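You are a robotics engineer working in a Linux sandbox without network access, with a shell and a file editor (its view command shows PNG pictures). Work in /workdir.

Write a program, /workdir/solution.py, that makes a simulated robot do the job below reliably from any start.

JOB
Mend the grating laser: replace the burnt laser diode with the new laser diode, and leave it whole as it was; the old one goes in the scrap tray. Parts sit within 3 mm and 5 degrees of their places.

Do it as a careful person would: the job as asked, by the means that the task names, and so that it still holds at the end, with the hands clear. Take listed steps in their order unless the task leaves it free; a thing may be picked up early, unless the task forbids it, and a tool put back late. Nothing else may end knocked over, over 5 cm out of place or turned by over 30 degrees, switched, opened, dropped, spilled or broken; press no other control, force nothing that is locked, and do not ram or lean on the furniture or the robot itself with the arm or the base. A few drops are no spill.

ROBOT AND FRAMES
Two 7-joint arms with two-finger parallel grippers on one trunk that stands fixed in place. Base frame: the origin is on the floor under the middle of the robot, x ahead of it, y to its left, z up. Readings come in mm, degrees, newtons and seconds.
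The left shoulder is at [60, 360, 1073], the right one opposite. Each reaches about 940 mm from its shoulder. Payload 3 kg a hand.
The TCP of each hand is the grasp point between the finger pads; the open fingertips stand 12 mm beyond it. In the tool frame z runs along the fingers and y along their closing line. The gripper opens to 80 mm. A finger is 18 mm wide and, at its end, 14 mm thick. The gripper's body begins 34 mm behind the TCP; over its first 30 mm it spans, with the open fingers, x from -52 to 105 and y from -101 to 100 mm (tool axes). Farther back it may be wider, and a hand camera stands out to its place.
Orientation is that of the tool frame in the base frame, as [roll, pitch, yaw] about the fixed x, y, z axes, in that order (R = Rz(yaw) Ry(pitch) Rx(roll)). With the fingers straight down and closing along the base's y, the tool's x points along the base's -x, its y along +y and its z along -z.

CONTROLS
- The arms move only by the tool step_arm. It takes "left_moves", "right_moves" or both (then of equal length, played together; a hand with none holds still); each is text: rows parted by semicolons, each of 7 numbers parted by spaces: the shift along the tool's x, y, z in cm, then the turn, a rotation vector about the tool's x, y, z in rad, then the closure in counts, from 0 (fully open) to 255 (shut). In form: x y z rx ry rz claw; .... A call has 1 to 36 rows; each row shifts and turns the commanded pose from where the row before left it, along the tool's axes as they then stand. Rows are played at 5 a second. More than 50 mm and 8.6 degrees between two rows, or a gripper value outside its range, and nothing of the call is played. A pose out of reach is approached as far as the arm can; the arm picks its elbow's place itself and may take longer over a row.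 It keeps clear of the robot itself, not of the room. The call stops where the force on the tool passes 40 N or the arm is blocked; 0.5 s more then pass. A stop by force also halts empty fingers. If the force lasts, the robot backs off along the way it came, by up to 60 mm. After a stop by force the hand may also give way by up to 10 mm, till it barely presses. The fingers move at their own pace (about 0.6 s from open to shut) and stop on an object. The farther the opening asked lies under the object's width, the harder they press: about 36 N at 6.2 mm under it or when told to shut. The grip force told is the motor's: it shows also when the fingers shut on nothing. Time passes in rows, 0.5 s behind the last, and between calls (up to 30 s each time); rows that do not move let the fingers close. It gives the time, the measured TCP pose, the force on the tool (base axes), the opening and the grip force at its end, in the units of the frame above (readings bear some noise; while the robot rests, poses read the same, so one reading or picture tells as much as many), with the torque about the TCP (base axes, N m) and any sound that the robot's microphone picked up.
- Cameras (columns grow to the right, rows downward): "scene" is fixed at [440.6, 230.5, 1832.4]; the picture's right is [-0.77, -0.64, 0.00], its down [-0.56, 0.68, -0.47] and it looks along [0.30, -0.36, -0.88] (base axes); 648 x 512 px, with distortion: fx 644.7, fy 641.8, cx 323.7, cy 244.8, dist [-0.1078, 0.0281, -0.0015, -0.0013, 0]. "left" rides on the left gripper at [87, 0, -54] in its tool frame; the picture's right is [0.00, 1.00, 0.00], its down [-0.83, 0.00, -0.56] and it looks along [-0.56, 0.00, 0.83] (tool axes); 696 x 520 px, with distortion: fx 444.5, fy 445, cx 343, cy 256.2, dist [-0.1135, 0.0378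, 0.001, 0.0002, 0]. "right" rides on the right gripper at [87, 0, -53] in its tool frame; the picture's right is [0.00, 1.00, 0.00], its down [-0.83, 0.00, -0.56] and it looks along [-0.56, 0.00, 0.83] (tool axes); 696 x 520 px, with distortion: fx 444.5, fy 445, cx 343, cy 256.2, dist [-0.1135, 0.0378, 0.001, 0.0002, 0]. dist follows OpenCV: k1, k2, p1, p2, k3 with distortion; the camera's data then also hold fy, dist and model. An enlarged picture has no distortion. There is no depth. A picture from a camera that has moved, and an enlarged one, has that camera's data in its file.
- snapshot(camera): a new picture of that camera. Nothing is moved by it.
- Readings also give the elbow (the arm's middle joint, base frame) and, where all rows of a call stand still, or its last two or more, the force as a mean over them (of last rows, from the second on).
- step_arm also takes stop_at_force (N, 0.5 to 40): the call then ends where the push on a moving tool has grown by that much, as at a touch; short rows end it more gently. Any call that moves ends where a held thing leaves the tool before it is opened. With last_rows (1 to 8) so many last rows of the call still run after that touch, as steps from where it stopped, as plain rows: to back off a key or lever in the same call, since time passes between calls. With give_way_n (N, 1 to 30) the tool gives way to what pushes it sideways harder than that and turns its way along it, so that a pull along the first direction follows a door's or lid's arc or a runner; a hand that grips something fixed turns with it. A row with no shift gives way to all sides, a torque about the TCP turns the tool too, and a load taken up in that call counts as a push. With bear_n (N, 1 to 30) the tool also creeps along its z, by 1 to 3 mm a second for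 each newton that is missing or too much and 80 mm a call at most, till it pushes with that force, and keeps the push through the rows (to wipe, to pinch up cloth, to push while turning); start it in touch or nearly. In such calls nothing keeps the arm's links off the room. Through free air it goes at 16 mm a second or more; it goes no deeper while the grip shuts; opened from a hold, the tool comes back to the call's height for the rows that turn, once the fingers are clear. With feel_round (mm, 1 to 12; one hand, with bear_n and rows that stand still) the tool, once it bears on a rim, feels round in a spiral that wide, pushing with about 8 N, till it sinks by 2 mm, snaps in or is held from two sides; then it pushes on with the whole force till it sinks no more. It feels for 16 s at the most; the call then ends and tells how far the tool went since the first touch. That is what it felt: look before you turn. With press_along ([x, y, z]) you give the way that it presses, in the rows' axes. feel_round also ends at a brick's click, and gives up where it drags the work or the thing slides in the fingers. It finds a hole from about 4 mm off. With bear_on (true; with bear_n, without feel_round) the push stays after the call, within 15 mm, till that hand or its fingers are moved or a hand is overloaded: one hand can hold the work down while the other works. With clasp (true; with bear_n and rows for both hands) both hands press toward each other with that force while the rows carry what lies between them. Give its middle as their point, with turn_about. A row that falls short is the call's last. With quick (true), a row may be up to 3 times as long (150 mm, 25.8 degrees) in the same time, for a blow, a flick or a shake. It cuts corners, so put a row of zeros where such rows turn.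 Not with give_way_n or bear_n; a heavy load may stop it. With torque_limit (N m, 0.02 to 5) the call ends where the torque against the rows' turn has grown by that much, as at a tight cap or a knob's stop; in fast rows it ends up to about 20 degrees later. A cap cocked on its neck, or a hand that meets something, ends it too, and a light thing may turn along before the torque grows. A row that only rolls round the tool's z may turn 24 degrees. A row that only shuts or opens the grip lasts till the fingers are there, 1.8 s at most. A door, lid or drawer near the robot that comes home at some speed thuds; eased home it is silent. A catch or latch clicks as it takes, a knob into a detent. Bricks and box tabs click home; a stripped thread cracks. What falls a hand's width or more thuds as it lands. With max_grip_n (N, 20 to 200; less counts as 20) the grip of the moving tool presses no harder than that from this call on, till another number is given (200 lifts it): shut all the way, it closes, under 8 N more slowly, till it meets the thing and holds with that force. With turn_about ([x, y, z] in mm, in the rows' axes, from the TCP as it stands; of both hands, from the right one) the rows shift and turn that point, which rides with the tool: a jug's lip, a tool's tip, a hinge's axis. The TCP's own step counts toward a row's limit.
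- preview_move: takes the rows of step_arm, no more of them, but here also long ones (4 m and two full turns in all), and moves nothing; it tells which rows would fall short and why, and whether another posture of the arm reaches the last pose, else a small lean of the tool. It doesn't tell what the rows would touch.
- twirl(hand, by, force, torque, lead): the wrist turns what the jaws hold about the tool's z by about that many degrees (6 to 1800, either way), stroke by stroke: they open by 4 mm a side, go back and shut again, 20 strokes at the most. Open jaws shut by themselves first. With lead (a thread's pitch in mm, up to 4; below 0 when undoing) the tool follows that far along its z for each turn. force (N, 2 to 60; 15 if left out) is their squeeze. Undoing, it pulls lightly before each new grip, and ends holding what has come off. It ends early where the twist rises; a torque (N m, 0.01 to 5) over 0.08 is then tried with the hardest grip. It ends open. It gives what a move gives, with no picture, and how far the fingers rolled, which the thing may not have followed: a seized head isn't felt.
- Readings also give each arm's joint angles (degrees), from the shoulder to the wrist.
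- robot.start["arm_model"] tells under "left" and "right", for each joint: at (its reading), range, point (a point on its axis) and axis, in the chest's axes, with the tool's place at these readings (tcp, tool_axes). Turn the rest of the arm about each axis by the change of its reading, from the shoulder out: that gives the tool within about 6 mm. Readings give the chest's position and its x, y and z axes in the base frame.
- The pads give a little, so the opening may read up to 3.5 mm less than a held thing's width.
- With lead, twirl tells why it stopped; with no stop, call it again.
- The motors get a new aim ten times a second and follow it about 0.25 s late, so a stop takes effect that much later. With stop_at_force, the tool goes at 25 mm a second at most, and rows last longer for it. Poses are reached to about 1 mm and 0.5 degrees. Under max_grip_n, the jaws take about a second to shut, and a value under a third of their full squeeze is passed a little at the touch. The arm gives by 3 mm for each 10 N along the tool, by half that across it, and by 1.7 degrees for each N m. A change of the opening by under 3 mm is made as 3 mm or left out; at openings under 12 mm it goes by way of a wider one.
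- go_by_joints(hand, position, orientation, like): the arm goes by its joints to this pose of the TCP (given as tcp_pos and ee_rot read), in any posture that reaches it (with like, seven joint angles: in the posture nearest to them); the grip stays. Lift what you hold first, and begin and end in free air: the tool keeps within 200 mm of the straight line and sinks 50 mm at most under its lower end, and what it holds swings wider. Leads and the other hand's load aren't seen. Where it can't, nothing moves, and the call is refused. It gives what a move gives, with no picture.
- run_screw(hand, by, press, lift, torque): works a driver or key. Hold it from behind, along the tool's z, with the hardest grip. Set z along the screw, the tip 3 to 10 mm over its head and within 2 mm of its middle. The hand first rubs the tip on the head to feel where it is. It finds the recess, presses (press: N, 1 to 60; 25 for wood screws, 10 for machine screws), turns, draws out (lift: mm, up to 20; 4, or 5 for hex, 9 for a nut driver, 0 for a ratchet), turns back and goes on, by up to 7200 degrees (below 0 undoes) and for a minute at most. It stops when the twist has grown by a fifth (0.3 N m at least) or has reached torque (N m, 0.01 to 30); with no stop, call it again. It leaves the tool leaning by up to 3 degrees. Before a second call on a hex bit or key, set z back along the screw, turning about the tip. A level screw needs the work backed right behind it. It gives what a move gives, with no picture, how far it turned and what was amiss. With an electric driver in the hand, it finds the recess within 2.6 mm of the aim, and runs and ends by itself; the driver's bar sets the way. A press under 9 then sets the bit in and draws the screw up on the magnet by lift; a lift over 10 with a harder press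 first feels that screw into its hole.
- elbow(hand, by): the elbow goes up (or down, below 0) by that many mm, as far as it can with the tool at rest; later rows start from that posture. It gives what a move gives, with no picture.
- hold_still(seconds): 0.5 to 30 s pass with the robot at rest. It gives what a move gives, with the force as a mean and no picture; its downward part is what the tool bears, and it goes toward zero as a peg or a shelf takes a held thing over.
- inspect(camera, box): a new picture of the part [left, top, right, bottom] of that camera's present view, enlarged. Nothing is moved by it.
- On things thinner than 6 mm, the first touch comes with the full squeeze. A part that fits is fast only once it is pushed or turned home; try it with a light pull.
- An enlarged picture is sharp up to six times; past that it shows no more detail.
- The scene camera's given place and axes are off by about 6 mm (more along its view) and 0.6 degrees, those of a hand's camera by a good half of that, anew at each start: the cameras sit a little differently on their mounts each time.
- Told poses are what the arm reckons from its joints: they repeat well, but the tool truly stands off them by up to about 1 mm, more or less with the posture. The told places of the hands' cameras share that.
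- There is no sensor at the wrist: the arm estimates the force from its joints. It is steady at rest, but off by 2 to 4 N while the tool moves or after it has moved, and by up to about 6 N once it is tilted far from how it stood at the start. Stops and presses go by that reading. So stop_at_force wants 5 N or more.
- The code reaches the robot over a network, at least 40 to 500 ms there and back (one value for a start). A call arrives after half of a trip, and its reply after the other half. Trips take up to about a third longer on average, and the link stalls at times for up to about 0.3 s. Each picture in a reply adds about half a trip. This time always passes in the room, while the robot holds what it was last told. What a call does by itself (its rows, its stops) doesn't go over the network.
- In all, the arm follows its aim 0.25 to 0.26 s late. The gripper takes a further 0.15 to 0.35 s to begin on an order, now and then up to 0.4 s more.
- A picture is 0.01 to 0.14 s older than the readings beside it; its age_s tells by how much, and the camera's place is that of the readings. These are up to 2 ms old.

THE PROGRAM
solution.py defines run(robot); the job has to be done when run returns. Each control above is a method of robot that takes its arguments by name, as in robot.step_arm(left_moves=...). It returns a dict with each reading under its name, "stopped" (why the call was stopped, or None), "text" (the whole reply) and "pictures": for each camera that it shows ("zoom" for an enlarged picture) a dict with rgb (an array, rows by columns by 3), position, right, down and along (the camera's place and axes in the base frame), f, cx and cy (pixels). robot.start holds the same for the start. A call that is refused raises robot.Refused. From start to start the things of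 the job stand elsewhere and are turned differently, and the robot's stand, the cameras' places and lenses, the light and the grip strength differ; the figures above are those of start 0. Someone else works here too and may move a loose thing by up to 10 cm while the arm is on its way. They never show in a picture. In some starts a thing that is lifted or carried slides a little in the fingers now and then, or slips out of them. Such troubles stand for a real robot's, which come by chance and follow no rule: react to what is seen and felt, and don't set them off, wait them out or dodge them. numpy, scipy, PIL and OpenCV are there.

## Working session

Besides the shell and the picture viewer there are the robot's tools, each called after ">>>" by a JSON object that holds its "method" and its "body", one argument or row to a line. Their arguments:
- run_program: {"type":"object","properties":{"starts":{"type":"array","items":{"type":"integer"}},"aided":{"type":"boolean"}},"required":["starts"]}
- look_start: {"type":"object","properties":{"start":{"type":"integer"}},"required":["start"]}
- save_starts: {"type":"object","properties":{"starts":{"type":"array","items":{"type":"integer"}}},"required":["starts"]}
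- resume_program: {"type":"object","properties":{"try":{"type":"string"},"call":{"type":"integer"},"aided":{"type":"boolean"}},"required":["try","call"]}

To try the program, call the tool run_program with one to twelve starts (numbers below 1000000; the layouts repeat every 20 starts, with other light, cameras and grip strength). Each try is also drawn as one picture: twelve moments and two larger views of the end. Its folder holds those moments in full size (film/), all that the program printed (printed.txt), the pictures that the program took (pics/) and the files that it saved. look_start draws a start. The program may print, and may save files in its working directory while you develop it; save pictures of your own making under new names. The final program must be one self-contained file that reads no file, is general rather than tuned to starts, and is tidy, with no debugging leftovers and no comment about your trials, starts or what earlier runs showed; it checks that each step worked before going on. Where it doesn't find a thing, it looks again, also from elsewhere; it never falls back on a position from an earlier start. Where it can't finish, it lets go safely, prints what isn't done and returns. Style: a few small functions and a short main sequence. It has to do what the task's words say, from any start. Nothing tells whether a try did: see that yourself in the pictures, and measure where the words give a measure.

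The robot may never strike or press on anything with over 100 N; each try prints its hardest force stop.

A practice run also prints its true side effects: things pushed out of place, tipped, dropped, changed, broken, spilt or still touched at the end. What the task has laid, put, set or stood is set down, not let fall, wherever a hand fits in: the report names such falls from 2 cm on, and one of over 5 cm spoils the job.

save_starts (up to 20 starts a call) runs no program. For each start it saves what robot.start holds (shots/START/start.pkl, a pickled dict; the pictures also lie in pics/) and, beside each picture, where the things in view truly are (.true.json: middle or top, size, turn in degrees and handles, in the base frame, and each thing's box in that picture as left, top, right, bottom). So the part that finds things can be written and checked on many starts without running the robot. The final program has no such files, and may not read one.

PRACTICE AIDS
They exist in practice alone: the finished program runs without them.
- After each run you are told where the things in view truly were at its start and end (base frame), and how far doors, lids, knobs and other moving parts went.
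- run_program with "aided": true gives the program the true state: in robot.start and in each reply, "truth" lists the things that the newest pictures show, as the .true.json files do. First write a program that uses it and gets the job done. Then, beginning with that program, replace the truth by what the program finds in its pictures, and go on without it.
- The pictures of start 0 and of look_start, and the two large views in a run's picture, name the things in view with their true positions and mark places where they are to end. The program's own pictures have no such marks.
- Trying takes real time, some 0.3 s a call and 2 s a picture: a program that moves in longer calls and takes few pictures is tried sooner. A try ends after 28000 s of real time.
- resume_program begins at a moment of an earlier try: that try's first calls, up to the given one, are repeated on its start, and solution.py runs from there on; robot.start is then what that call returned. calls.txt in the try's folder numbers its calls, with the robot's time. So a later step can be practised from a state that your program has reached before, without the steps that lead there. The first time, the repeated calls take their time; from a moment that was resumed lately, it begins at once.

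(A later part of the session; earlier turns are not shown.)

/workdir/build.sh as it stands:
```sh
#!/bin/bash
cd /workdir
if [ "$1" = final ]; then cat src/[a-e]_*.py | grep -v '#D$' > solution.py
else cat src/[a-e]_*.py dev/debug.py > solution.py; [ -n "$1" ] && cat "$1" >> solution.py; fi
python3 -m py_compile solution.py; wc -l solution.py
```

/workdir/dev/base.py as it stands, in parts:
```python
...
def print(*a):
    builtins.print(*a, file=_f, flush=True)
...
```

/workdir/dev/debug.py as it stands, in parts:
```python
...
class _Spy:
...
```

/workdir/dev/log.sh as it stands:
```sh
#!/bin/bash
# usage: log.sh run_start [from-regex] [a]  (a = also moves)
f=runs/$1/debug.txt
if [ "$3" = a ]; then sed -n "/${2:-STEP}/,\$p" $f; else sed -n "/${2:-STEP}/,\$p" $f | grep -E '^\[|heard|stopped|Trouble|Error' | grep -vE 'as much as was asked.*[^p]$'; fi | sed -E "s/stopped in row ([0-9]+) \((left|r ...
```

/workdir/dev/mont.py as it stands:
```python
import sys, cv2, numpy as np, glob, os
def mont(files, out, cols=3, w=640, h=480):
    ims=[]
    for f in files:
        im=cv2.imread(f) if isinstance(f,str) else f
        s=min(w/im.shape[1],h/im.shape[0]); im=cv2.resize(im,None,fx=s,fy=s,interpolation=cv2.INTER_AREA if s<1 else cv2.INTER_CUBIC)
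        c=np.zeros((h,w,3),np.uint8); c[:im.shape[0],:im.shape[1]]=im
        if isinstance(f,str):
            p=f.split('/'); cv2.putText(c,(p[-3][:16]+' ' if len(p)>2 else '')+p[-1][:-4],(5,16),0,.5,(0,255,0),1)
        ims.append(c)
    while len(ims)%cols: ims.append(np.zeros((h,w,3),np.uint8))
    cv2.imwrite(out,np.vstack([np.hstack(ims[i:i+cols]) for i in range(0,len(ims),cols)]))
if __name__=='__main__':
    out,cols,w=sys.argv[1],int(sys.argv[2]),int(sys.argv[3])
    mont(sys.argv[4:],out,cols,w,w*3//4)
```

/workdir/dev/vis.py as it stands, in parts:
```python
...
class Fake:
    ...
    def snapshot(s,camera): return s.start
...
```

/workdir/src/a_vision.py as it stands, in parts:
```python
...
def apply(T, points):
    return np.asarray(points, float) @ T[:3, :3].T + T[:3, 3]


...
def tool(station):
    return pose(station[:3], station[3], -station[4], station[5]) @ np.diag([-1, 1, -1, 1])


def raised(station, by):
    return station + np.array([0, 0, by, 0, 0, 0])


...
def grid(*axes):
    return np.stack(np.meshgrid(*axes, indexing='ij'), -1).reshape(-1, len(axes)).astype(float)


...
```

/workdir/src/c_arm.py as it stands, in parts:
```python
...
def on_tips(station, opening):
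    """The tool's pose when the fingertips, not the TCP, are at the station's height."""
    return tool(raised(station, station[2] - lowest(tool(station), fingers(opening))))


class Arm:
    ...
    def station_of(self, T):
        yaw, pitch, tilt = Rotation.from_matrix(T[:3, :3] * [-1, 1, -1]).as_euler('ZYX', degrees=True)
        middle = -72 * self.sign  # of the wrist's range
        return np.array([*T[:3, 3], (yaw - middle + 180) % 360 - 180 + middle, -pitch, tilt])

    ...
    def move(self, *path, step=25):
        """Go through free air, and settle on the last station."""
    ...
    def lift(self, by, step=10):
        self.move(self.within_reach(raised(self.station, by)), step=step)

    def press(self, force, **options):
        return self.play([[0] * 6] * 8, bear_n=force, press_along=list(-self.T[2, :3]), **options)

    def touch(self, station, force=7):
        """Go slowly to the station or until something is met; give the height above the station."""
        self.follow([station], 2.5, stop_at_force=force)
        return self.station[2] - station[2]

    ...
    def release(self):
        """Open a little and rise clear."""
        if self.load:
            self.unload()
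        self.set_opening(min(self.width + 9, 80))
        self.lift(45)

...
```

```bash
cd /workdir; W=165 dev/log.sh 015_start13 'STEP fit_new' | grep -v 'holder\|tray' | head -90
```

```text
[94] STEP fit_new_diode 0 
[99] look right laser 0.94 0.88 [762.8 74. 869.4] yaw -89.9 ERR [1.8 3. -0.6] ty -90.0 s20
[101] look right new diode 0.70 1.00 [612.4 123.1 877.4] yaw -126.7 z [-0.597, -0.802, 0.0] ERR [0.4 3.1 -0.6] ty -37.0 tilt 90 s21
[103] seated [-19.5 -150.3 -50.7] 
[107] look left new diode 0.95 0.99 [611.3 121.1 878.2] yaw -126.8 z [-0.599, -0.8, 0.0] ERR [-0.7 1.1 0.2] ty -37.0 tilt 90 s24
[110] PREVIEW right hand would fall short: row 25, 26, 27, 28, 29, 30 (row 25: the arm would meet the other arm; short by 19.0 mm and 3.0 degrees; no clear posture r
[112] PREVIEW right hand would fall short: row 25, 26, 27, 28, 29, 30 (row 25: the arm would meet the other arm; short by 19.0 mm and 3.0 degrees; no clear posture r
[114] PREVIEW right hand would fall short: row 23, 24, 25, 26, 27, 28, 29, 30 (row 23: the arm would meet the other arm; short by 5.0 mm and 1.0 degrees; no clear po
[117] PREVIEW right hand would fall short: row 25, 26, 27, 28, 29, 30 (row 25: the arm would meet the other arm; short by 11.0 mm and 2.0 degrees; no clear posture r
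[118] PREVIEW right hand would fall short: row 25, 26, 27, 28, 29, 30 (row 25: the arm would meet the other arm; short by 17.0 mm and 3.0 degrees; no clear posture r
[119] way new diode left -5.9 [614.9 124.6 889.4 -44.8 26. 0. ] 44 193 
[122] look left new diode 0.63 0.56 [611. 121.2 877.5] yaw -126.9 z [-0.601, -0.799, 0.0] ERR [-1. 1.2 -0.5] ty -37.0 tilt 90 s27
[126] PREVIEW right hand would fall short: row 29, 30 (row 29: the arm would meet the other arm; short by 174.0 mm and 0.0 degrees; no clear posture reaches the last
[127] PREVIEW right hand would fall short: row 29, 30 (row 29: the arm would meet the other arm; short by 172.0 mm and 0.0 degrees; no clear posture reaches the last
[131] PREVIEW right hand would fall short: row 29, 30 (row 29: the arm would meet the other arm; short by 135.0 mm and 0.0 degrees; no clear posture reaches the last
[131] way new diode left -4.5 [614.5 124.8 888.8 -44.9 26. -0. ] 44 189 
[135] take new diode short 0.0 width 0.0 
[137] TROUBLE the fingers missed the new diode 
[139] STEP fit_new_diode 1 
[142] look right laser 0.92 0.88 [762.9 74.1 869.2] yaw -89.8 ERR [1.9 3.1 -0.8] ty -90.0 s30
[143] look right new diode NOT SEEN 0.47 s31
[144] look right new diode 0.60 0.96 [668.7 161.8 879.6] yaw -140.8 z [-0.775, -0.632, 0.0] ERR [-0.5 0.9 1.6] ty 129.0 tilt 90 s32
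[145] seated [-58. -93.9 -48.3] 
[146] way new diode left 4.3 [664.8 158.6 888.1 -140.8 -40. -0. ] 25 1 
[150] look left new diode 0.94 0.98 [668.1 160.2 878. ] yaw -141.0 z [-0.777, -0.63, 0.0] ERR [-1. -0.7 0. ] ty 129.0 tilt 90 s34
[152] way new diode left 5.9 [664.2 157. 886.5 -141. -40. 0. ] 25 1 
[156] take new diode short -0.8 width 15.0 
[157] carry new diode 13.6 [761.1 111.6 932.9 -77.8 50. -0. ] 
[160] grip new diode 0.76 [-0.2 -0. -1.2] yaw -0.0 z [-0.004, -0.002, 1.0] ERR [-0.7 0.6 -1.1] ty -179.0 s36
[162] look left laser 0.64 0.58 [761. 71.6 868.9] yaw -89.8 ERR [0. 0.6 -1.1] ty -90.0 s37
[164] sink new diode short 6.1 [-0.2 0.1 6.1 -0.2 0. 0. ] 
 <165> l t 240.9 n 8 [759.2 109.2 933.6] [179.3 50.6 101.1] F [-7.6 3. 28.7] w 15.0 J [-3 39 20 93 56 42 -109] {'bear_n': 28} heard: snap
[165] pushed True [-0.2 0.3 -0.2 -1.2 0.8 0.9] 
[170] look left new diode 0.73 0.65 [760.7 101.8 927.4] yaw -78.5 ERR [-0.3 0.8 -1.6] ty 180.0 s38
[171] look left laser 0.46 0.34 [761. 71.4 868.5] yaw -89.9 ERR [-0. 0.4 -1.5] ty -90.0 s39
[171] look left laser NOT SEEN 0.36 s40
[172] look left laser 0.38 0.34 [791.5 103.6 868.3] yaw 4.7 ERR [30.5 32.6 -1.7] ty -90.0 s41
[172] look left laser 0.36 0.37 [760.7 130.8 868.3] yaw 90.9 ERR [-0.3 59.8 -1.7] ty -90.0 s42
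[172] look left laser 0.28 0.28 [752.7 127. 865.5] yaw 113.6 ERR [-8.3 56. -4.5] ty -90.0 s43
[172] look left laser NOT SEEN 0.5 s44
[172] seated [-0.2 -0.3 -0.2] 
[172] STEP close_laser 0 
[177] look right hood 0.83 0.65 [762.9 -133. 867.4] yaw -90.2 z [-0.004, -0.002, 1.0] ERR [3.7 1.9 -3.1] ty -90.0 s45
[179] look right laser 0.95 0.81 [762.8 74. 869.2] yaw -89.8 ERR [1.8 3. -0.8] ty -90.0 s46
[181] way hood right 3.9 [762.6 -133.2 942.3 89.9 32.1 -0.3] 32 7 
[184] look right hood 0.86 0.86 [760.5 -134.3 869.6] yaw -90.0 z [-0.0, 0.003, 1.0] ERR [1.5 0.8 -0.9] ty -90.0 s47
[186] way hood right 6.6 [760.4 -134.1 944.5 90. 31.8 -0. ] 32 7 
[190] take hood short 1.2 width 13.9 
[191] carry hood 8.1 [762.1 76.8 971. 90.6 32. -0. ] 
[193] grip hood 0.45 [0.9 0.4 1.2] yaw 0.4 z [0.016, -0.008, 1.0] ERR [1.7 -0.4 0.1] ty -90.0 s48
[195] sink hood short 4.2 [-0.3 -0.6 4.2 0.4 -0.3 -0.2] 
 <196> r t 300.0 n 8 [761.5 72. 968.8] [179.8 31.3 -90.4] F [1.5 1.8 -0.3] w 13.9 J [28 52 -1 59 34 58 -79] {'bear_n': 10, 'feel_round': 4} stopped in row 8 (right h
[196] felt [-0.8 -6.8 -1. -0.3 0.2 -0.3] 
[199] look right hood 0.87 0.87 [761.2 72.1 893. ] yaw -90.1 z [0.0, 0.004, 1.0] ERR [1.2 1.2 -0.5] ty -90.0 s49
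[199] closed [4.8 -1. -1.8] yaw -0.7 z [-0.004, 0.0, 1.0] 
[199] TROUBLE the hood sits askew 
[201] STEP close_laser 1 
[203] look right hood 0.92 0.74 [759.4 70.5 895.1] yaw -90.0 z [-0.004, -0.005, 1.0] ERR [-0.8 -0.7 1.6] ty -90.0 s50
[204] way hood left 10.1 [759.1 70.1 967.1 -90. -0.3 0.2] 32 7 
[207] look left hood 0.84 0.84 [760.9 72. 892.7] yaw -90.3 z [-0.002, 0.001, 1.0] ERR [0.8 1. -0.8] ty -90.0 s51
[208] way hood left 13.8 [760.8 72.1 964.7 -90.3 0.1 0.1] 32 7 
[212] take hood short 0.1 width 14.0 
[213] carry hood 13.9 [762.1 76.7 966.5 -89.4 -0. 0. ] 
[215] grip hood 0.69 [0. -0.3 0.1] yaw -0.0 z [-0.001, -0.0, 1.0] ERR [1. 0.9 -1.5] ty -89.0 s52
[217] sink hood short 4.1 [0.2 0.6 4.1 0.4 0.3 0.2] 
 <218> l t 347.9 n 8 [761.3 72.3 964.2] [-179.9 0.5 90.3] F [-0.3 0.4 -1.3] w 14.0 J [12 46 16 66 -12 69 -62] {'bear_n': 10, 'feel_round': 4} stopped in row 8 (left 
[218] felt [-1.1 -4.3 -2.2 -0.3 0.6 -0.1] 
[221] look left hood 0.77 0.76 [761.3 72.2 892.9] yaw -89.7 z [-0.001, 0.003, 1.0] ERR [1.3 1.3 -0.6] ty -90.0 s53
[221] closed [4.7 -0.8 -1.9] yaw -0.3 z [-0.003, -0.001, 1.0] 
[221] TROUBLE the hood sits askew 
[223] STEP close_laser 2 
[226] look right hood 0.88 0.69 [759.7 70.7 895. ] yaw -89.5 z [-0.005, -0.005, 1.0] ERR [-0.5 -0.5 1.5] ty -90.0 s54
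[227] way hood left 10.6 [759.4 70.3 967. -89.5 -0.3 0.3] 32 7 
[230] look left hood 0.84 0.84 [761.2 71.9 892.6] yaw -89.7 z [-0.002, 0.002, 1.0] ERR [1.1 1. -0.9] ty -90.0 s55
[231] way hood left 13.8 [761. 72.1 964.6 -89.7 0.1 0.1] 32 7 
[235] take hood short -0.1 width 14.0 
[236] carry hood 13.9 [762.1 77. 966.8 -89.4 -0. 0. ] 
[238] grip hood 0.66 [-0.6 -0.2 0.1] yaw -0.0 z [0.002, 0.001, 1.0] ERR [1.3 0.9 -1.8] ty -89.0 tilt 1 s56
[240] sink hood short 4.3 [-0.4 0.2 4.3 0.1 0.2 -0.2] 
 <241> l t 401.5 n 8 [759.1 71.9 964.9] [179.5 1.4 89.5] F [1.9 -1.2 -2.4] w 14.0 J [11 45 17 69 -12 67 -63] {'bear_n': 10, 'feel_round': 4} stopped in row 8 (left h
[241] felt [-3.1 -4.7 -1.8 -1.1 1.3 0.5] 
[244] look left hood 0.78 0.77 [760. 72. 892.7] yaw -90.6 z [-0.002, 0.001, 1.0] ERR [1. 1.1 -0.8] ty -91.0 s57
[244] closed [4.8 -2.1 -2.1] yaw -1.2 z [-0.001, -0.002, 1.0] 
[244] TROUBLE the hood sits askew 
[246] STEP close_laser 3 
[249] look right hood 0.89 0.72 [759.1 71. 894.5] yaw -90.3 z [-0.005, -0.006, 1.0] ERR [-0.1 -0.2 1. ] ty -91.0 s58
[250] way hood left 10.6 [758.8 70.6 966.5 -90.3 -0.4 0.3] 32 7 
[253] look left hood 0.84 0.84 [760.1 71.9 892.7] yaw -90.7 z [-0.002, 0.001, 1.0] ERR [1. 0.9 -0.8] ty -91.0 s59
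[254] way hood left 13.8 [760. 72. 964.7 -90.7 0.1 0.1] 32 7 
[258] take hood short -0.4 width 13.8 
```

```bash
cd /workdir; W=165 dev/log.sh 015_start13 'STEP open_laser' | head -16;  W=165 dev/log.sh 015_start13 'STEP close_laser 4' ; grep -A8 -E '^\[123\] sink' runs/015_start18/debug.txt | cut -c1-420
```

```text
[13] STEP open_laser 0 
[17] way hood right 7.2 [759.9 70.5 969.3 90.6 32.3 -0.4] 32 7 
[20] look right hood 0.89 0.89 [761. 71.7 892.7] yaw -89.8 z [0.0, 0.007, 1.0] ERR [1. 1. -0.8] ty -90.0 s04
[23] way hood right 8.8 [761. 72.3 967.6 90.2 31.6 0. ] 32 7 
[27] take hood short -0.1 width 14.0 
[28] grip hood 0.45 [-4.1 0.1 3.2] yaw 0.2 z [0.068, -0.004, 0.998] ERR [1.9 2.5 1.3] ty -90.0 s05
[30] carry hood 12.4 [761.4 -133.5 942.1 89.9 28.1 0.2] 
[32] grip hood 0.47 [1. 0.1 -0.1] yaw 0.2 z [-0.004, -0.006, 1.0] ERR [1.9 1.9 1.4] ty -90.0 tilt 3 s06
[34] lay hood short 4.6 
[40] look right laser 0.86 0.81 [761.9 72.9 870.2] yaw -90.0 ERR [0.9 1.9 0.2] ty -90.0 s07
[40] seat [-2.8 -0.7 25.6] yaw 0.4 
[40] STEP scrap_burnt_diode 0 
[42] look right scrap tray 0.92 0.82 [638.2 54.4 866. ] yaw 6.2 ERR [3.2 5.4 -4. ] ty -174.0 s08
[44] look right laser 0.90 0.81 [762.4 73.4 869.7] yaw -89.9 ERR [1.4 2.4 -0.3] ty -90.0 s09
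[46] look right burnt diode 0.57 0.70 [763. 103.9 928.2] yaw -89.8 ERR [2. 2.9 -0.8] ty -90.0 s10
[47] look right laser 0.89 0.81 [762.6 73.5 869.5] yaw -89.9 ERR [1.6 2.5 -0.5] ty -90.0 s11
[269] STEP close_laser 4 
[272] look right hood 0.87 0.66 [758.9 70.3 895.3] yaw -90.4 z [-0.004, -0.004, 1.0] ERR [-1.3 -0.8 1.8] ty -90.0 s62
[273] way hood left 10.6 [758.6 70.1 967.3 -90.3 -0.2 0.2] 32 7 
[276] look left hood 0.82 0.83 [761. 72. 892.6] yaw -90.5 z [-0.002, 0.001, 1.0] ERR [1. 1. -0.9] ty -90.0 s63
[277] way hood left 13.8 [760.9 72.1 964.6 -90.5 0.1 0.1] 32 7 
[281] take hood short 0.2 width 13.9 
[282] carry hood 13.9 [762.1 76.5 967.1 -89.4 -0. 0. ] 
[284] grip hood 0.67 [0.4 -0.4 -0.1] yaw 0.1 z [-0.004, 0.001, 1.0] ERR [1. 0.4 -1.3] ty -89.0 s64
[286] sink hood short 3.8 [0.5 -0.1 3.8 0.1 0.3 -0.1] 
[287] felt [-2.3 3.8 1.8 -3.2 0.1 0.5] 
[291] look left hood 0.51 0.58 [761.2 76.9 896. ] yaw -91.9 z [0.0, 0.021, 1.0] ERR [1.2 -0.3 -0.5] ty -92.0 tilt 3 s65
[291] closed [-0. -0.9 1.2] yaw -2.5 z [-0.021, 0.001, 1.0] 
[291] STEP regroup 0 
[123] sink new diode short 9.8 [-0.2 -0.6  9.8 -0.1  0.1 -0.4] 
    <124> r t 288.7 n 8 [ 819.8 -107.4  937.4] [179.3  50.  -96. ] F [-1.8 -1.6  3.2] w 14.7 J [  -3   53   20   70   42   54 -100] {'bear_n': 10, 'feel_round': 4} stopped in row 8 (right hand): it sank and bears again, or is held from two sides; the commanded pose is now the measured one
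[124] felt [1.2 1.6 3.6 0.3 0.3 0.3] 
    <125> r t 291.4 n 8 [ 819.5 -107.3  934.1] [179.7  50.7 -95.6] F [-8.9 -2.6 24.3] w 15.0 J [  -3   53   20   70   42   54 -101] {'bear_n': 28} 
    <126> r t 293.1 n 13 [ 819.2 -107.2  930.6] [179.7  50.9 -95.3] F [-2.2 -2.6  5.8] w 14.7 J [  -3   54   21   70   42   54 -101] {'stop_at_force': 34} stopped in row 4 (right hand): the force on the tool passed its limit at 40 N (the readings are from after the stop); the commanded pose is now the measured one
[126] pushed False [ 0.6  1.8 -3.2  1.   1.2 -0.1] 
    <127> r t 295.2 n 1 [ 819.2 -107.2  930.7] [179.6  50.9 -95.3] F [ 0.8 -2.5  3.3] w 23.8 J [  -3   54   21   70   42   54 -101]  
    <128> r t 297.7 n 7 [ 820.  -107.1  975. ] [179.6  50.9 -95.3] F [ 0.  -0.8  0.8] w 23.8 J [ -3  50  21  69  41  56 -98]  
[130] look right new diode 0.53 0.46 [ 820.  -104.   925.2] yaw 86.2 z [0.0, 0.0, 1.0]   ERR [-0.  -5.  -8.8] tyaw -148.0 tilt 4 shot031
```

```bash
cd /workdir; W=165 dev/log.sh 015_start7 'STEP fit_new' | grep -v 'holder\|tray' | head -40; python3 dev/mont.py /tmp/m.png 3 520 $(ls runs/015_start7/film/*.png | sed -n '6p;7p;8p') ; ls runs/015_start7/film
```

```text
[83] STEP fit_new_diode 0 
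[89] look right laser 0.94 0.87 [801.9 -122.8 868.1] yaw -86.0 ERR [3.9 3.2 -1.9] ty -86.0 s23
[91] look right new diode 0.55 0.87 [896.1 -68.7 878.5] yaw -60.6 z [0.49, -0.871, 0.0] ERR [1.7 1.6 0.5] ty 29.0 tilt 90 s24
[91] seated [-17.4 97.7 -48.3] 
[95] look right new diode 1.00 0.96 [894.1 -70. 878.6] yaw -60.8 z [0.487, -0.873, 0.0] ERR [-0.3 0.4 0.6] ty 29.0 tilt 90 s25
[96] way new diode right -5.1 [891.7 -65.6 886.8 209.2 -27. -0. ] 44 8 
[99] look right new diode 1.00 0.89 [895.2 -66.7 879.1] yaw -61.0 z [0.485, -0.875, 0.0] ERR [0.8 3.7 1.1] ty 29.0 tilt 90 s26
[100] way new diode right -3.4 [892.8 -62.3 887.4 209. -27. 0. ] 44 8 
[104] take new diode short -0.2 width 0.0 
[106] TROUBLE the fingers missed the new diode 
[108] STEP fit_new_diode 1 
[110] look right laser 0.90 0.86 [802.5 -122.3 868.1] yaw -86.0 ERR [4.5 3.7 -1.9] ty -86.0 s27
[111] look right new diode NOT SEEN 0.47 s28
[112] look right new diode 0.42 0.34 [820.7 -57.8 877.7] yaw 61.0 z [0.485, 0.874, 0.0] ERR [-117.7 79.8 -0.3] ty 21.0 tilt 90 s29
[113] look right new diode 0.40 0.55 [902.5 -169.3 908.8] yaw -73.1 z [0.291, -0.957, 0.0] ERR [-35. -22.5 30.8] ty 21.0 tilt 90 s30
[114] look right new diode 0.38 0.59 [904.5 -168. 907.2] yaw -69.6 z [0.348, -0.938, 0.0] ERR [-33.2 -21.3 29.2] ty 21.0 tilt 90 s31
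[114] look right new diode NOT SEEN 0.61 s32
[116] look left new diode NOT SEEN 0.47 s33
[117] look left new diode 0.45 0.49 [898.7 -121.3 907.1] yaw -65.2 z [0.42, -0.908, 0.0] ERR [-39.4 25.2 29.1] ty 21.0 tilt 90 s34
[118] look left new diode 0.45 0.51 [895.3 -119. 909.5] yaw -64.7 z [0.428, -0.904, -0.0] ERR [-42.8 27.5 31.5] ty 21.0 tilt 90 s35
[119] look left new diode 0.42 0.50 [896.5 -119.7 908.6] yaw -65.8 z [0.41, -0.912, 0.0] ERR [-41.5 26.9 30.6] ty 21.0 tilt 90 s36
[119] look left new diode NOT SEEN 0.61 s37
[122] look right new diode NOT SEEN 0.47 s38
[123] look right new diode 0.45 0.30 [801.4 -87.4 878.8] yaw -85.0 z [0.087, -0.996, 0.0] ERR [-135. 59.6 0.8] ty 21.0 tilt 90 s39
[124] look right new diode 0.42 0.35 [905.3 -153.5 908.5] yaw -63.6 z [0.445, -0.896, 0.0] ERR [-32.9 -7. 30.5] ty 21.0 tilt 90 s40
[125] look right new diode 0.41 0.25 [778.6 -100.6 908.7] yaw 96.8 z [-0.118, 0.993, -0.0] ERR [-156.8 36.4 30.7] ty 21.0 tilt 90 s41
[125] look right new diode NOT SEEN 0.61 s42
[130] look left new diode NOT SEEN 0.47 s43
[131] look left new diode 0.53 0.31 [800.6 -103.8 908.6] yaw 3.5 z [0.998, 0.06, 0.0] ERR [-140.4 37.9 30.6] ty 21.0 tilt 90 s44
[132] look left new diode 0.45 0.45 [901.2 -139.7 908.3] yaw -71.1 z [0.324, -0.946, 0.0] ERR [-36.4 7.1 30.3] ty 21.0 tilt 90 s45
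[133] look left new diode 0.45 0.43 [903.6 -139.1 908. ] yaw -64.9 z [0.425, -0.905, -0.0] ERR [-34.6 7.4 30. ] ty 21.0 tilt 90 s46
[133] look left new diode NOT SEEN 0.61 s47
[133] TROUBLE the new diode is nowhere to be seen 
[134] STEP fit_new_diode 2 
[137] look right laser 0.92 0.86 [802.7 -122.7 868.2] yaw -86.0 ERR [4.7 3.3 -1.8] ty -86.0 s48
[138] look right new diode NOT SEEN 0.47 s49
[139] look right new diode 0.38 0.55 [902.6 -169.6 908.5] yaw -70.3 z [0.337, -0.941, 0.0] ERR [-35.1 -22.9 30.5] ty 21.0 tilt 90 s50
[140] look right new diode 0.38 0.44 [901.6 -170.2 909.4] yaw -74.6 z [0.265, -0.964, 0.0] ERR [-35.8 -23.4 31.4] ty 21.0 tilt 90 s51
[141] look right new diode 0.33 0.40 [830.4 -52.7 877.9] yaw -175.7 z [-0.997, -0.074, 0.0] ERR [-100.6 89.7 -0.1] ty 21.0 tilt 90 s52
[141] look right new diode NOT SEEN 0.61 s53
00_0s.png
01_26s.png
02_45s.png
03_72s.png
04_98s.png
05_128s.png
06_158s.png
07_214s.png
08_266s.png
09_338s.png
10_398s.png
11_489s.png
```

```bash
cd /workdir; sed -n '98,108p' runs/015_start7/calls.txt | cut -c1-200; grep -E '<10[1-6]>' runs/015_start7/debug.txt | cut -c1-200; cat > solution.py <<'EOF'
import cv2, numpy as np
def run(robot):
    def shot(n):
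        cv2.imwrite(f'x{n}.png', robot.inspect(camera='right', box=[170, 270, 510, 520])['pictures']['zoom']['rgb'][:, :, ::-1])
    shot(0)
    for i, w in enumerate((38, 34, 29, 20)):
        r = robot.step_arm(right_moves=f'0 0 0 0 0 0 {round(255*(1-w/80))}')
        print(w, r['right_grip_width'], r['right_grip_force'], r['right_tcp_pos'], [(t['centre'], t['yaw'], t['tilt']) for t in r.get('truth', []) if 'new' in t['name']])
        shot(i + 1)
    r = robot.step_arm(right_moves='; '.join(['0.07 0 0.135 0 0 0 191'] * 8), stop_at_force=6)
    print(r['right_tcp_pos'], r['right_ee_rot'], r['right_force'], r['stopped'])
EOF
```

```text
98 202.3 s snapshot
99 203.2 s inspect
100 205.0 s preview_move
101 207.0 s step_arm
102 208.6 s step_arm
103 211.7 s step_arm
104 213.8 s step_arm
105 215.1 s step_arm
106 217.3 s step_arm
107 218.8 s step_arm
108 227.0 s step_arm
    <101> r t 207.0 n 1 [891.9 -65.6 946.7] [179.9 -26.9  29.5] F [-3.   0.3 -2.2] w 43.6 J [   7   68   28   42  -25   48 -184]  
    <102> r t 208.6 n 4 [892.6 -62.3 911.5] [179.9 -26.9  29. ] F [-3.2  1.7 -2.3] w 43.6 J [   8   72   27   40  -26   45 -184]  
    <103> r t 211.7 n 10 [892.9 -61.6 887.2] [179.9 -27.4  28.9] F [-0.6  1.4 -0.2] w 43.6 J [   8   74   27   40  -26   43 -184] {'stop_at_force': 7} 
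    <104> r t 213.8 n 1 [892.9 -61.8 887.2] [179.9 -27.4  28.9] F [-0.6  1.4 -0.4] w 0.0 J [   8   74   27   40  -26   43 -184]  
    <105> r t 215.1 n 1 [892.9 -61.8 887.2] [179.9 -27.4  28.9] F [-0.5  1.4 -0.3] w 10.0 J [   8   74   27   40  -26   43 -184]  
    <106> r t 217.3 n 7 [892.4 -62.7 932. ] [179.9 -27.3  28.9] F [-0.5 -0.3 -1.6] w 10.0 J [   7   69   28   42  -25   46 -183]  
```

>>> {"method": "resume_program", "body": {
  "try": "015_start7",
  "call": 103,
  "aided": true
}}

```text
start 7: the program ran to its end; ended at 222 s after 10 calls; force stops 0; side effects: none; picture: runs/016_start7/film.png
truly, at the start (base frame, mm): grating laser middle [799.0, -126.0, 895.0], turned -86.0 degrees; laser hood middle [797.0, -126.0, 932.0], turned -86.0 degrees; new laser diode middle [892.0, -66.0, 878.0], turned 29.0 degrees; ecdl scrap top [660.0, -131.0, 874.0], turned 92.0 degrees; scrap tray middle [660.0, -131.0, 881.0], turned 92.0 degrees; ball driver middle [747.0, 163.0, 881.0], turned 80.0 degrees; white lint-free cloth middle [832.0, -348.0, 871.0], its own corners [[715.0, -479.0, 874.0], [954.0, -467.0, 871.0], [944.0, -225.0, 871.0], [705.0, -237.0, 871.0]], 100% lying open; diode holder middle [690.0, -32.0, 879.0], turned -90.0 degrees
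truly, at the end (base frame, mm): grating laser middle [798.0, -126.0, 895.0], turned -86.0 degrees; laser hood middle [812.0, -336.0, 909.0], turned -87.0 degrees; new laser diode middle [936.0, -142.0, 878.0], turned 21.0 degrees; ecdl scrap top [660.0, -131.0, 874.0], turned 92.0 degrees; diode holder middle [690.0, -32.0, 879.0], turned -90.0 degrees; ball driver middle [747.0, 163.0, 881.0], turned 80.0 degrees; scrap tray middle [660.0, -131.0, 881.0], turned 92.0 degrees; laser leaflet middle [1073.0, -245.0, 1003.0], turned -89.0 degrees; top tool cabinet drawer middle [832.0, -290.0, 744.0], slid to 0.0 (shut 0.0, open 445.0); lab bottle middle [1070.0, 150.0, 938.0], turned 0.0 degrees; white lint-free cloth middle [832.0, -348.0, 870.0], its own corners [[715.0, -479.0, 874.0], [954.0, -467.0, 871.0], [944.0, -225.0, 871.0], [705.0, -237.0, 871.0]], 100% lying open; cap middle [1070.0, 150.0, 999.0], turned 0.0 degrees; second tool cabinet drawer middle [832.0, -290.0, 609.0], slid to 0.0 (shut 0.0, open 445.0); top optics cabinet drawer middle [832.0, 350.0, 744.0], slid to 0.0 (shut 0.0, open 445.0)
truly, parts that move: top tool cabinet drawer slides from 0 (shut) to 445 (open) mm: 0 at the start, 0 to 0 on the way, 0 at the end; second tool cabinet drawer slides from 0 (shut) to 445 (open) mm: 0 at the start, 0 to 0 on the way, 0 at the end; top optics cabinet drawer slides from 0 (shut) to 445 (open) mm: 0 at the start, 0 to 0 on the way, 0 at the end
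38 37.6 0.1 [892.8, -61.7, 887.1] [([936.0, -142.0, 878.0], 21.0, 90)]
34 33.6 0.1 [892.8, -61.7, 887.2] [([936.0, -142.0, 878.0], 21.0, 90)]
29 28.8 0.1 [892.8, -61.7, 887.2] [([936.0, -142.0, 878.0], 21.0, 90)]
20 19.6 0.1 [892.8, -61.7, 887.2] [([936.0, -142.0, 878.0], 21.0, 90)]
[896.0, -60.1, 884.5] [-180.0, -27.3, 28.9] [-3.0, 0.0, -0.6] stopped in row 6 (right hand): the force on the tool changed by as much as was asked; the commanded pose now lies on the row's line, as far along as the tool got
```

```bash
cd /workdir; python3 dev/mont.py /tmp/m.png 3 560 runs/015_start7/shot026.jpg runs/016_start7/x0.png runs/015_start7/shot028.jpg runs/015_start7/shot038.jpg runs/015_start7/shot043.jpg runs/015_start7/film/11_489s.png
```

```text
(no output)
```

View /tmp/m.png

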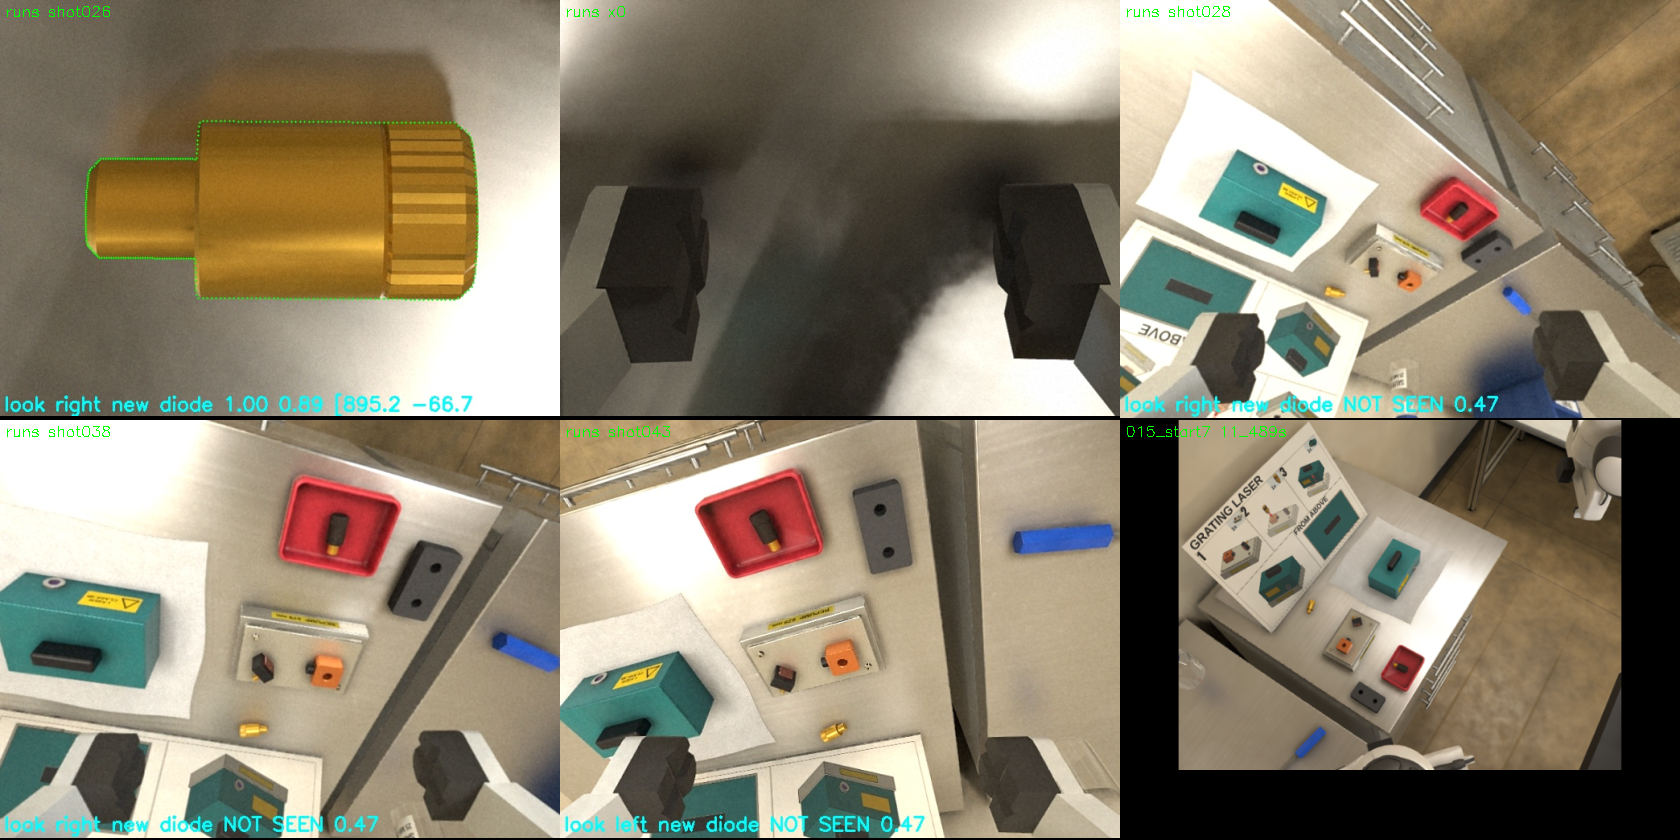

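```bash
cd /workdir; ls dev; cat > dev/exp0.py <<'EOF'

class _R:
    def __init__(s, robot):
        s.robot, s.Refused = robot, robot.Refused
        s.start = dict(robot.start)
        s.start.update({'chest position': [0, 0, 1073.], 'arm_model': {'left': {'point': [[60, 360, 0]]}, 'right': {'point': [[60, -360, 0]]}}})
    def __getattr__(s, n): return getattr(s.robot, n)
def tell(arm, tag, *names):
    r = arm.robot.snapshot(camera=arm.side)
    print(tag, arm.station, 'F', np.array(r.get(arm.side + '_force', [0])), 'g', r.get(arm.side + '_grip_force'), 'snap' * arm.snapped,
          [(t['centre'], t['yaw'], t['tilt']) for t in r['truth'] if any(n in t['name'] for n in names or ['new'])])
    return r
def run(robot):
    robot = _Spy(_R(robot))
    try: exp(robot, Arm(robot, 'right'), Arm(robot, 'left'))
    except Exception: print(traceback.format_exc()[-600:])
EOF
cat > /tmp/exp.py <<'EOF'
def exp(robot, R, L):
    R.opening = 0
    def zoom(n): cv2.imwrite(f'x{n}.png', robot.inspect(camera='right', box=[230, 310, 460, 500])['pictures']['zoom']['rgb'][:, :, ::-1])
    tell(R, 'felt'); zoom(0)
    for f in (14, 20, 26):
        r = R.press(f); print(r['right_force'], r['right_grip_force'])
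        tell(R, f'press{f}')
    zoom(1)
    R.release(); tell(R, 'released')
    top = np.array([820., -99, 951.5])
    st = R.station_of(on_tips(np.array([*top, 30, 25, 0]), 0))
    T = tool(st); low = apply(T, [9, 0, 12]); st[:2] += top[:2] - low[:2]
    R.move(raised(R.station, 40)); R.opening = 0; R.move(raised(st, 50), raised(st, 12))
    print(R.touch(raised(st, -10), 6) - 10); tell(R, 'touch'); zoom(2)
    for f in (14, 20, 26, 33):
        r = R.press(f); print(r['right_force'])
        tell(R, f'thumb{f}')
        if R.snapped: break
    R.lift(30); tell(R, 'end')
EOF
cat dev/exp0.py /tmp/exp.py > /tmp/exp1.py; ./build.sh /tmp/exp1.py
```

```text
ba.pkl
base.py
colstat.py
debug.py
ed.py
fullpics.py
log.sh
mont.py
offplan.py
shotset.py
showlog.py
util.py
vis.py
1217 solution.py
```

>>> {"method": "resume_program", "body": {
  "try": "015_start18",
  "call": 124,
  "aided": true
}}

```text
start 18: the program ran to its end; ended at 331 s after 25 calls; force stops 0; side effects: ecdl diode is still touched; picture: runs/017_start18/film.png
truly, at the start (base frame, mm): grating laser middle [795.0, -117.0, 895.0], turned -144.0 degrees; laser hood middle [794.0, -116.0, 932.0], turned -144.0 degrees; new laser diode middle [641.0, -77.0, 878.0], turned 119.0 degrees; ecdl scrap top [640.0, -163.0, 874.0], turned 84.0 degrees; ball driver middle [697.0, 163.0, 881.0], turned 80.0 degrees; diode holder middle [640.0, -32.0, 879.0], turned -90.0 degrees; scrap tray middle [640.0, -163.0, 881.0], turned 84.0 degrees; cap middle [1020.0, 150.0, 999.0], turned 0.0 degrees; lab bottle middle [1020.0, 150.0, 938.0], turned 0.0 degrees; white lint-free cloth middle [782.0, -348.0, 871.0], its own corners [[665.0, -479.0, 874.0], [904.0, -467.0, 871.0],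 [894.0, -225.0, 871.0], [655.0, -237.0, 871.0]], 100% lying open
truly, at the end (base frame, mm): grating laser middle [795.0, -117.0, 895.0], turned -144.0 degrees; laser hood middle [809.0, -366.0, 909.0], turned -145.0 degrees; new laser diode middle [821.0, -99.0, 928.0], turned -147.0 degrees; burnt laser diode middle [635.0, -161.0, 882.0], turned 78.0 degrees; ecdl scrap top [640.0, -163.0, 874.0], turned 84.0 degrees; diode holder middle [640.0, -32.0, 879.0], turned -90.0 degrees; scrap tray middle [640.0, -163.0, 881.0], turned 84.0 degrees; white lint-free cloth middle [782.0, -348.0, 870.0], its own corners [[665.0, -479.0, 874.0], [904.0, -467.0, 871.0], [894.0, -225.0, 871.0], [655.0, -237.0, 871.0]], 100% lying open; ball driver middle [697.0, 163.0, 881.0], turned 80.0 degrees; laser leaflet middle [1031.0, -303.0, 1003.0], turned -93.0 degrees; top tool cabinet drawer middle [782.0, -290.0, 744.0], slid to 0.0 (shut 0.0, open 445.0); lab bottle middle [1020.0, 150.0, 938.0], turned 0.0 degrees; cap middle [1020.0, 150.0, 999.0], turned 0.0 degrees; second tool cabinet drawer middle [782.0, -290.0, 609.0], slid to 0.0 (shut 0.0, open 445.0)
truly, parts that move: top tool cabinet drawer slides from 0 (shut) to 445 (open) mm: 0 at the start, 0 to 0 on the way, 0 at the end; second tool cabinet drawer slides from 0 (shut) to 445 (open) mm: 0 at the start, 0 to 0 on the way, 0 at the end; third tool cabinet drawer slides from 0 (shut) to 445 (open) mm: 0 at the start, 0 to 0 on the way, 0 at the end
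felt [ 819.9 -107.6  937.4   84.    50.     0.7] F [0] g None  [([820.0, -98.0, 929.0], -147.0, 6)]
[-7.8, -4.2, 15.4] 37.4
press14 [ 819.9 -107.7  937.4   84.2   50.4    0.6] F [0] g None  [([820.0, -98.0, 929.0], -147.0, 6)]
[-6.3, -2.9, 19.7] 36.8
press20 [ 819.9 -107.7  937.3   84.4   50.5    0.3] F [0] g None  [([820.0, -98.0, 929.0], -147.0, 6)]
[-7.8, -3.6, 25.5] 36.8
press26 [ 819.9 -107.6  936.9   84.6   50.7    0.1] F [0] g None  [([820.0, -98.0, 929.0], -147.0, 6)]
released [ 819.7 -107.4  981.5   84.5   50.8    0.1] F [0] g None  [([820.0, -99.0, 929.0], -147.0, 4)]
-4.879257800106188
touch [823.8 -98.5 961.3  29.8  25.    0.1] F [0] g None  [([820.0, -99.0, 929.0], -147.0, 3)]
[0.8, -2.0, 14.8]
thumb14 [824.1 -98.2 961.1  29.9  25.5  -0.1] F [0] g None  [([821.0, -99.0, 929.0], -147.0, 4)]
[2.0, -1.5, 20.0]
thumb20 [824.1 -98.4 960.3  29.9  25.7  -0.1] F [0] g None  [([821.0, -99.0, 928.0], -147.0, 4)]
[1.5, -1.1, 25.4]
thumb26 [824.4 -98.3 960.   29.9  26.   -0.2] F [0] g None  [([821.0, -99.0, 928.0], -147.0, 5)]
* 6] * 8, bear_n=force, press_along=list(-self.T[2, :3]), **options)
           ~~~~~~~~~^^^^^^^^^^^^^^^^^^^^^^^^^^^^^^^^^^^^^^^^^^^^^^^^^^^^^^^^^^^^^^^^^^^^^^^^^^
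  File "solution.py", line 418, in play
    reply = self.robot.step_arm(**self.moves(rows[i:i + 36]), **options)
  File "solution.py", line 1167, in call
    r = getattr(s.robot, name)(**k); _N[0] += 1
           ~~~~~~~~~~~~^^
Refused: 33 is not a number from 1 to 30
```

```bash
cd /workdir; python3 dev/mont.py /tmp/m.png 3 560 runs/015_start13/shot005.jpg runs/015_start13/shot048.jpg runs/015_start13/shot052.jpg; grep -h 'grip hood' runs/01[45]*/debug.txt | sed -E 's/ +/ /g' | cut -c1-130
```

```text
[27] grip hood 0.40 [-2. -0.3 0.8] yaw 0.2 z [-0.012, 0.004, 1.0] ERR [ 2. -1.1 0.2] tyaw -90.0 tilt 0 shot006
[31] grip hood 0.45 [-0.2 -0.1 0.1] yaw 0.0 z [0.005, 0.0, 1.0] ERR [ 1.8 -1.1 -0.4] tyaw -90.0 tilt 1 shot007
[28] grip hood 0.86 [-0.3 0.4 0.1] yaw 0.1 z [-0.002, 0.005, 1.0] ERR [1.8 0.4 0.1] tyaw -58.0 tilt 0 shot007
[32] grip hood 0.85 [-0.5 -0.2 -0. ] yaw 0.0 z [0.001, -0.002, 1.0] ERR [1.8 1.2 0.7] tyaw -59.0 tilt 0 shot008
[201] grip hood 0.90 [ 0.5 0.2 -0.4] yaw 0.1 z [-0.001, 0.005, 1.0] ERR [2. 0.6 0.5] tyaw -58.0 tilt 0 shot049
[25] grip hood 0.63 [-1.2 -0.4 -0.1] yaw -0.0 z [-0.002, -0.004, 1.0] ERR [ 2.6 -2.5 -2.1] tyaw -99.0 tilt 0 shot009
[29] grip hood 0.69 [-0.4 0. 0. ] yaw 0.1 z [-0.002, 0.004, 1.0] ERR [ 1.7 -2.8 -1.5] tyaw -99.0 tilt 1 shot010
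[25] grip hood 0.63 [-0.5 -0.5 -0.6] yaw -0.0 z [-0.009, 0.004, 1.0] ERR [ 1.4 -1.7 -0.5] tyaw -79.0 tilt 0 shot009
[29] grip hood 0.61 [-0. -0.1 0.2] yaw 0.1 z [-0.001, -0.004, 1.0] ERR [ 1.3 -1.7 -1.2] tyaw -78.0 tilt 1 shot010
[184] grip hood 0.63 [-1.3 -0.4 -0.6] yaw -0.0 z [-0.003, -0.001, 1.0] ERR [ 1.6 -1.8 -1. ] tyaw -78.0 tilt 0 shot048
[23] grip hood 0.62 [-0.8 -0.2 -0.2] yaw 0.1 z [0.004, -0.0, 1.0] ERR [ 0.1 -1.8 -1.7] tyaw -147.0 tilt 0 shot005
[27] grip hood 0.65 [ 0.7 -0.2 0.1] yaw -0.1 z [-0.01, 0.003, 1.0] ERR [ 0.3 -1.1 -1.2] tyaw -147.0 tilt 0 shot006
[160] grip hood 0.66 [ 0.6 0.1 -0.9] yaw -0.0 z [-0.001, -0.001, 1.0] ERR [ 0.6 -1.1 -1.3] tyaw -147.0 tilt 1 shot036
[28] grip hood 0.45 [-4.1 0.1 3.2] yaw 0.2 z [0.068, -0.004, 0.998] ERR [1.9 2.5 1.3] tyaw -90.0 tilt 0 shot005
[32] grip hood 0.47 [ 1. 0.1 -0.1] yaw 0.2 z [-0.004, -0.006, 1.0] ERR [1.9 1.9 1.4] tyaw -90.0 tilt 3 shot006
[193] grip hood 0.45 [0.9 0.4 1.2] yaw 0.4 z [0.016, -0.008, 1.0] ERR [ 1.7 -0.4 0.1] tyaw -90.0 tilt 0 shot048
[215] grip hood 0.69 [ 0. -0.3 0.1] yaw -0.0 z [-0.001, -0.0, 1.0] ERR [ 1. 0.9 -1.5] tyaw -89.0 tilt 0 shot052
[238] grip hood 0.66 [-0.6 -0.2 0.1] yaw -0.0 z [0.002, 0.001, 1.0] ERR [ 1.3 0.9 -1.8] tyaw -89.0 tilt 1 shot056
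[261] grip hood 0.68 [-0.3 -0. 0. ] yaw 0.1 z [-0.007, -0.0, 1.0] ERR [ 0.9 0.8 -0.9] tyaw -90.0 tilt 0 shot060
[284] grip hood 0.67 [ 0.4 -0.4 -0.1] yaw 0.1 z [-0.004, 0.001, 1.0] ERR [ 1. 0.4 -1.3] tyaw -89.0 tilt 0 shot064
[24] grip hood 0.59 [-0.1 0.6 0.2] yaw 0.1 z [-0.0, 0.003, 1.0] ERR [ 0.4 -1.5 -1.4] tyaw -86.0 tilt 0 shot005
[28] grip hood 0.59 [-0. 0.1 -0.1] yaw 0.2 z [-0.001, 0.001, 1.0] ERR [ 0.9 -1.7 -0.6] tyaw -86.0 tilt 0 shot006
[159] grip hood 0.64 [ 0.6 0.5 -0.2] yaw 0.2 z [0.0, 0.01, 1.0] ERR [ 0.9 -0.6 -0.9] tyaw -86.0 tilt 0 shot035
[23] grip hood 0.65 [-1. -0.3 -0. ] yaw -0.1 z [-0.008, -0.003, 1.0] ERR [ 2.5 -3. -2. ] tyaw -99.0 tilt 0 shot005
[27] grip hood 0.69 [ 0.2 -0.4 -0.1] yaw -0.1 z [0.002, 0.006, 1.0] ERR [ 2.2 -3. -1.9] tyaw -99.0 tilt 0 shot006
[165] grip hood 0.65 [-1.1 -0.6 -0.6] yaw 0.3 z [-0.005, 0.0, 1.0] ERR [ 2.3 -3.1 -2.1] tyaw -98.0 tilt 0 shot038
[23] grip hood 0.60 [0.3 0.1 0.1] yaw -0.0 z [0.007, -0.005, 1.0] ERR [-1.3 -1.7 -1.5] tyaw -145.0 tilt 0 shot005
[27] grip hood 0.62 [-0.1 -0.1 0.2] yaw -0.2 z [0.0, 0.0, 1.0] ERR [-0.9 -1.7 -1.4] tyaw -145.0 tilt 0 shot006
[174] grip hood 0.64 [-0. -0.2 -0.4] yaw -0.2 z [0.009, 0.001, 1.0] ERR [-0. -2.1 -1.3] tyaw -145.0 tilt 0 shot048
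[27] grip hood 0.58 [ 0. -1.6 -0.7] yaw 0.1 z [-0.0, -0.002, 1.0] ERR [ 2.5 -0.6 -2.3] tyaw -86.0 tilt 0 shot009
[31] grip hood 0.65 [0.3 0.1 0.1] yaw 0.0 z [-0.0, 0.001, 1.0] ERR [ 2.8 -0.6 -1.1] tyaw -87.0 tilt 0 shot010
```

View /tmp/m.png

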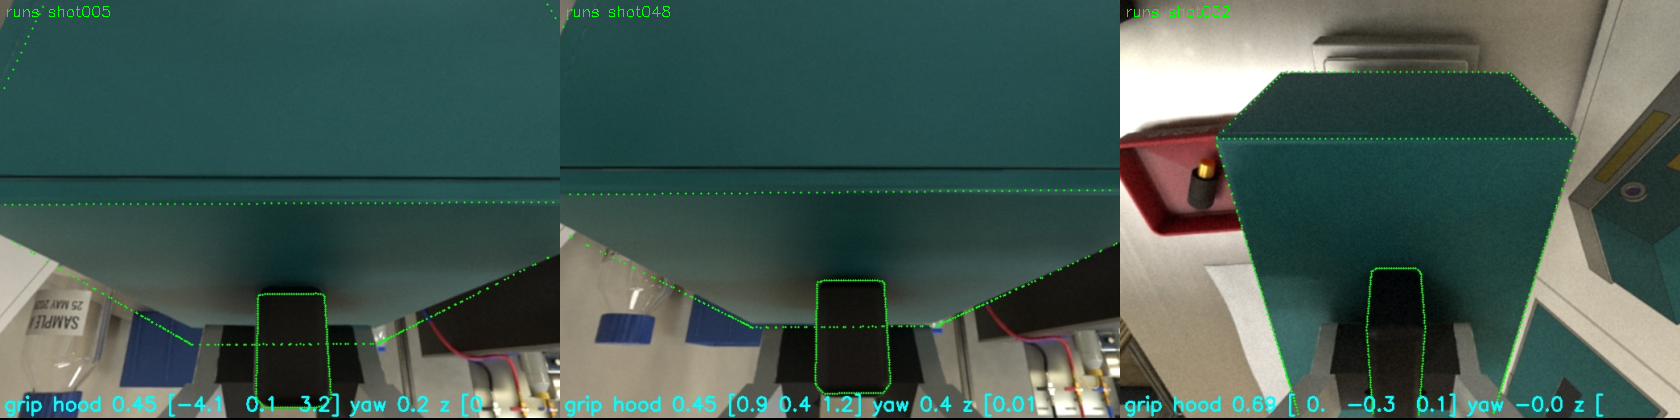

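```bash
cd /workdir; cat > /tmp/exp.py <<'EOF'
def exp(robot, R, L):
    R.opening = 0
    st = R.station - np.array([-.2, -.6, 9.8, -.1, .1, -.4])
    tell(R, 'rim')
    R.lift(4)
    ok = []
    for dx, dy in [(0, 0)] + [(x, y) for x, y in grid((-1.6, -.8, 0, .8, 1.6), (-1.6, -.8, 0, .8, 1.6))]:
        aim = st + np.array([dx, dy, 0, 0, 0, 0])
        R.move(raised(aim, 13)); at = R.station - st
        short = R.touch(raised(aim, 7), 5) + 7
        print(f'{dx} {dy} at {at[:2]} -> {(R.station - st)[:3]}', end=' | ')
        if short < 8.2: ok.append((dx, dy))
        R.lift(5)
    print(ok)
    tell(R, 'probed')
    aim = st + np.array([*np.mean(ok, 0), 0, 0, 0, 0])
    R.move(raised(aim, 13)); print(R.touch(raised(aim, -6), 6) - 6); tell(R, 'in')
    for f in (14, 18, 22, 26, 30):
        r = R.press(f); print(r['right_force'])
        tell(R, f'press{f}')
        if R.snapped: break
    R.release(); tell(R, 'released')
EOF
cat dev/exp0.py /tmp/exp.py > /tmp/exp1.py; ./build.sh /tmp/exp1.py
```

```text
1220 solution.py
```

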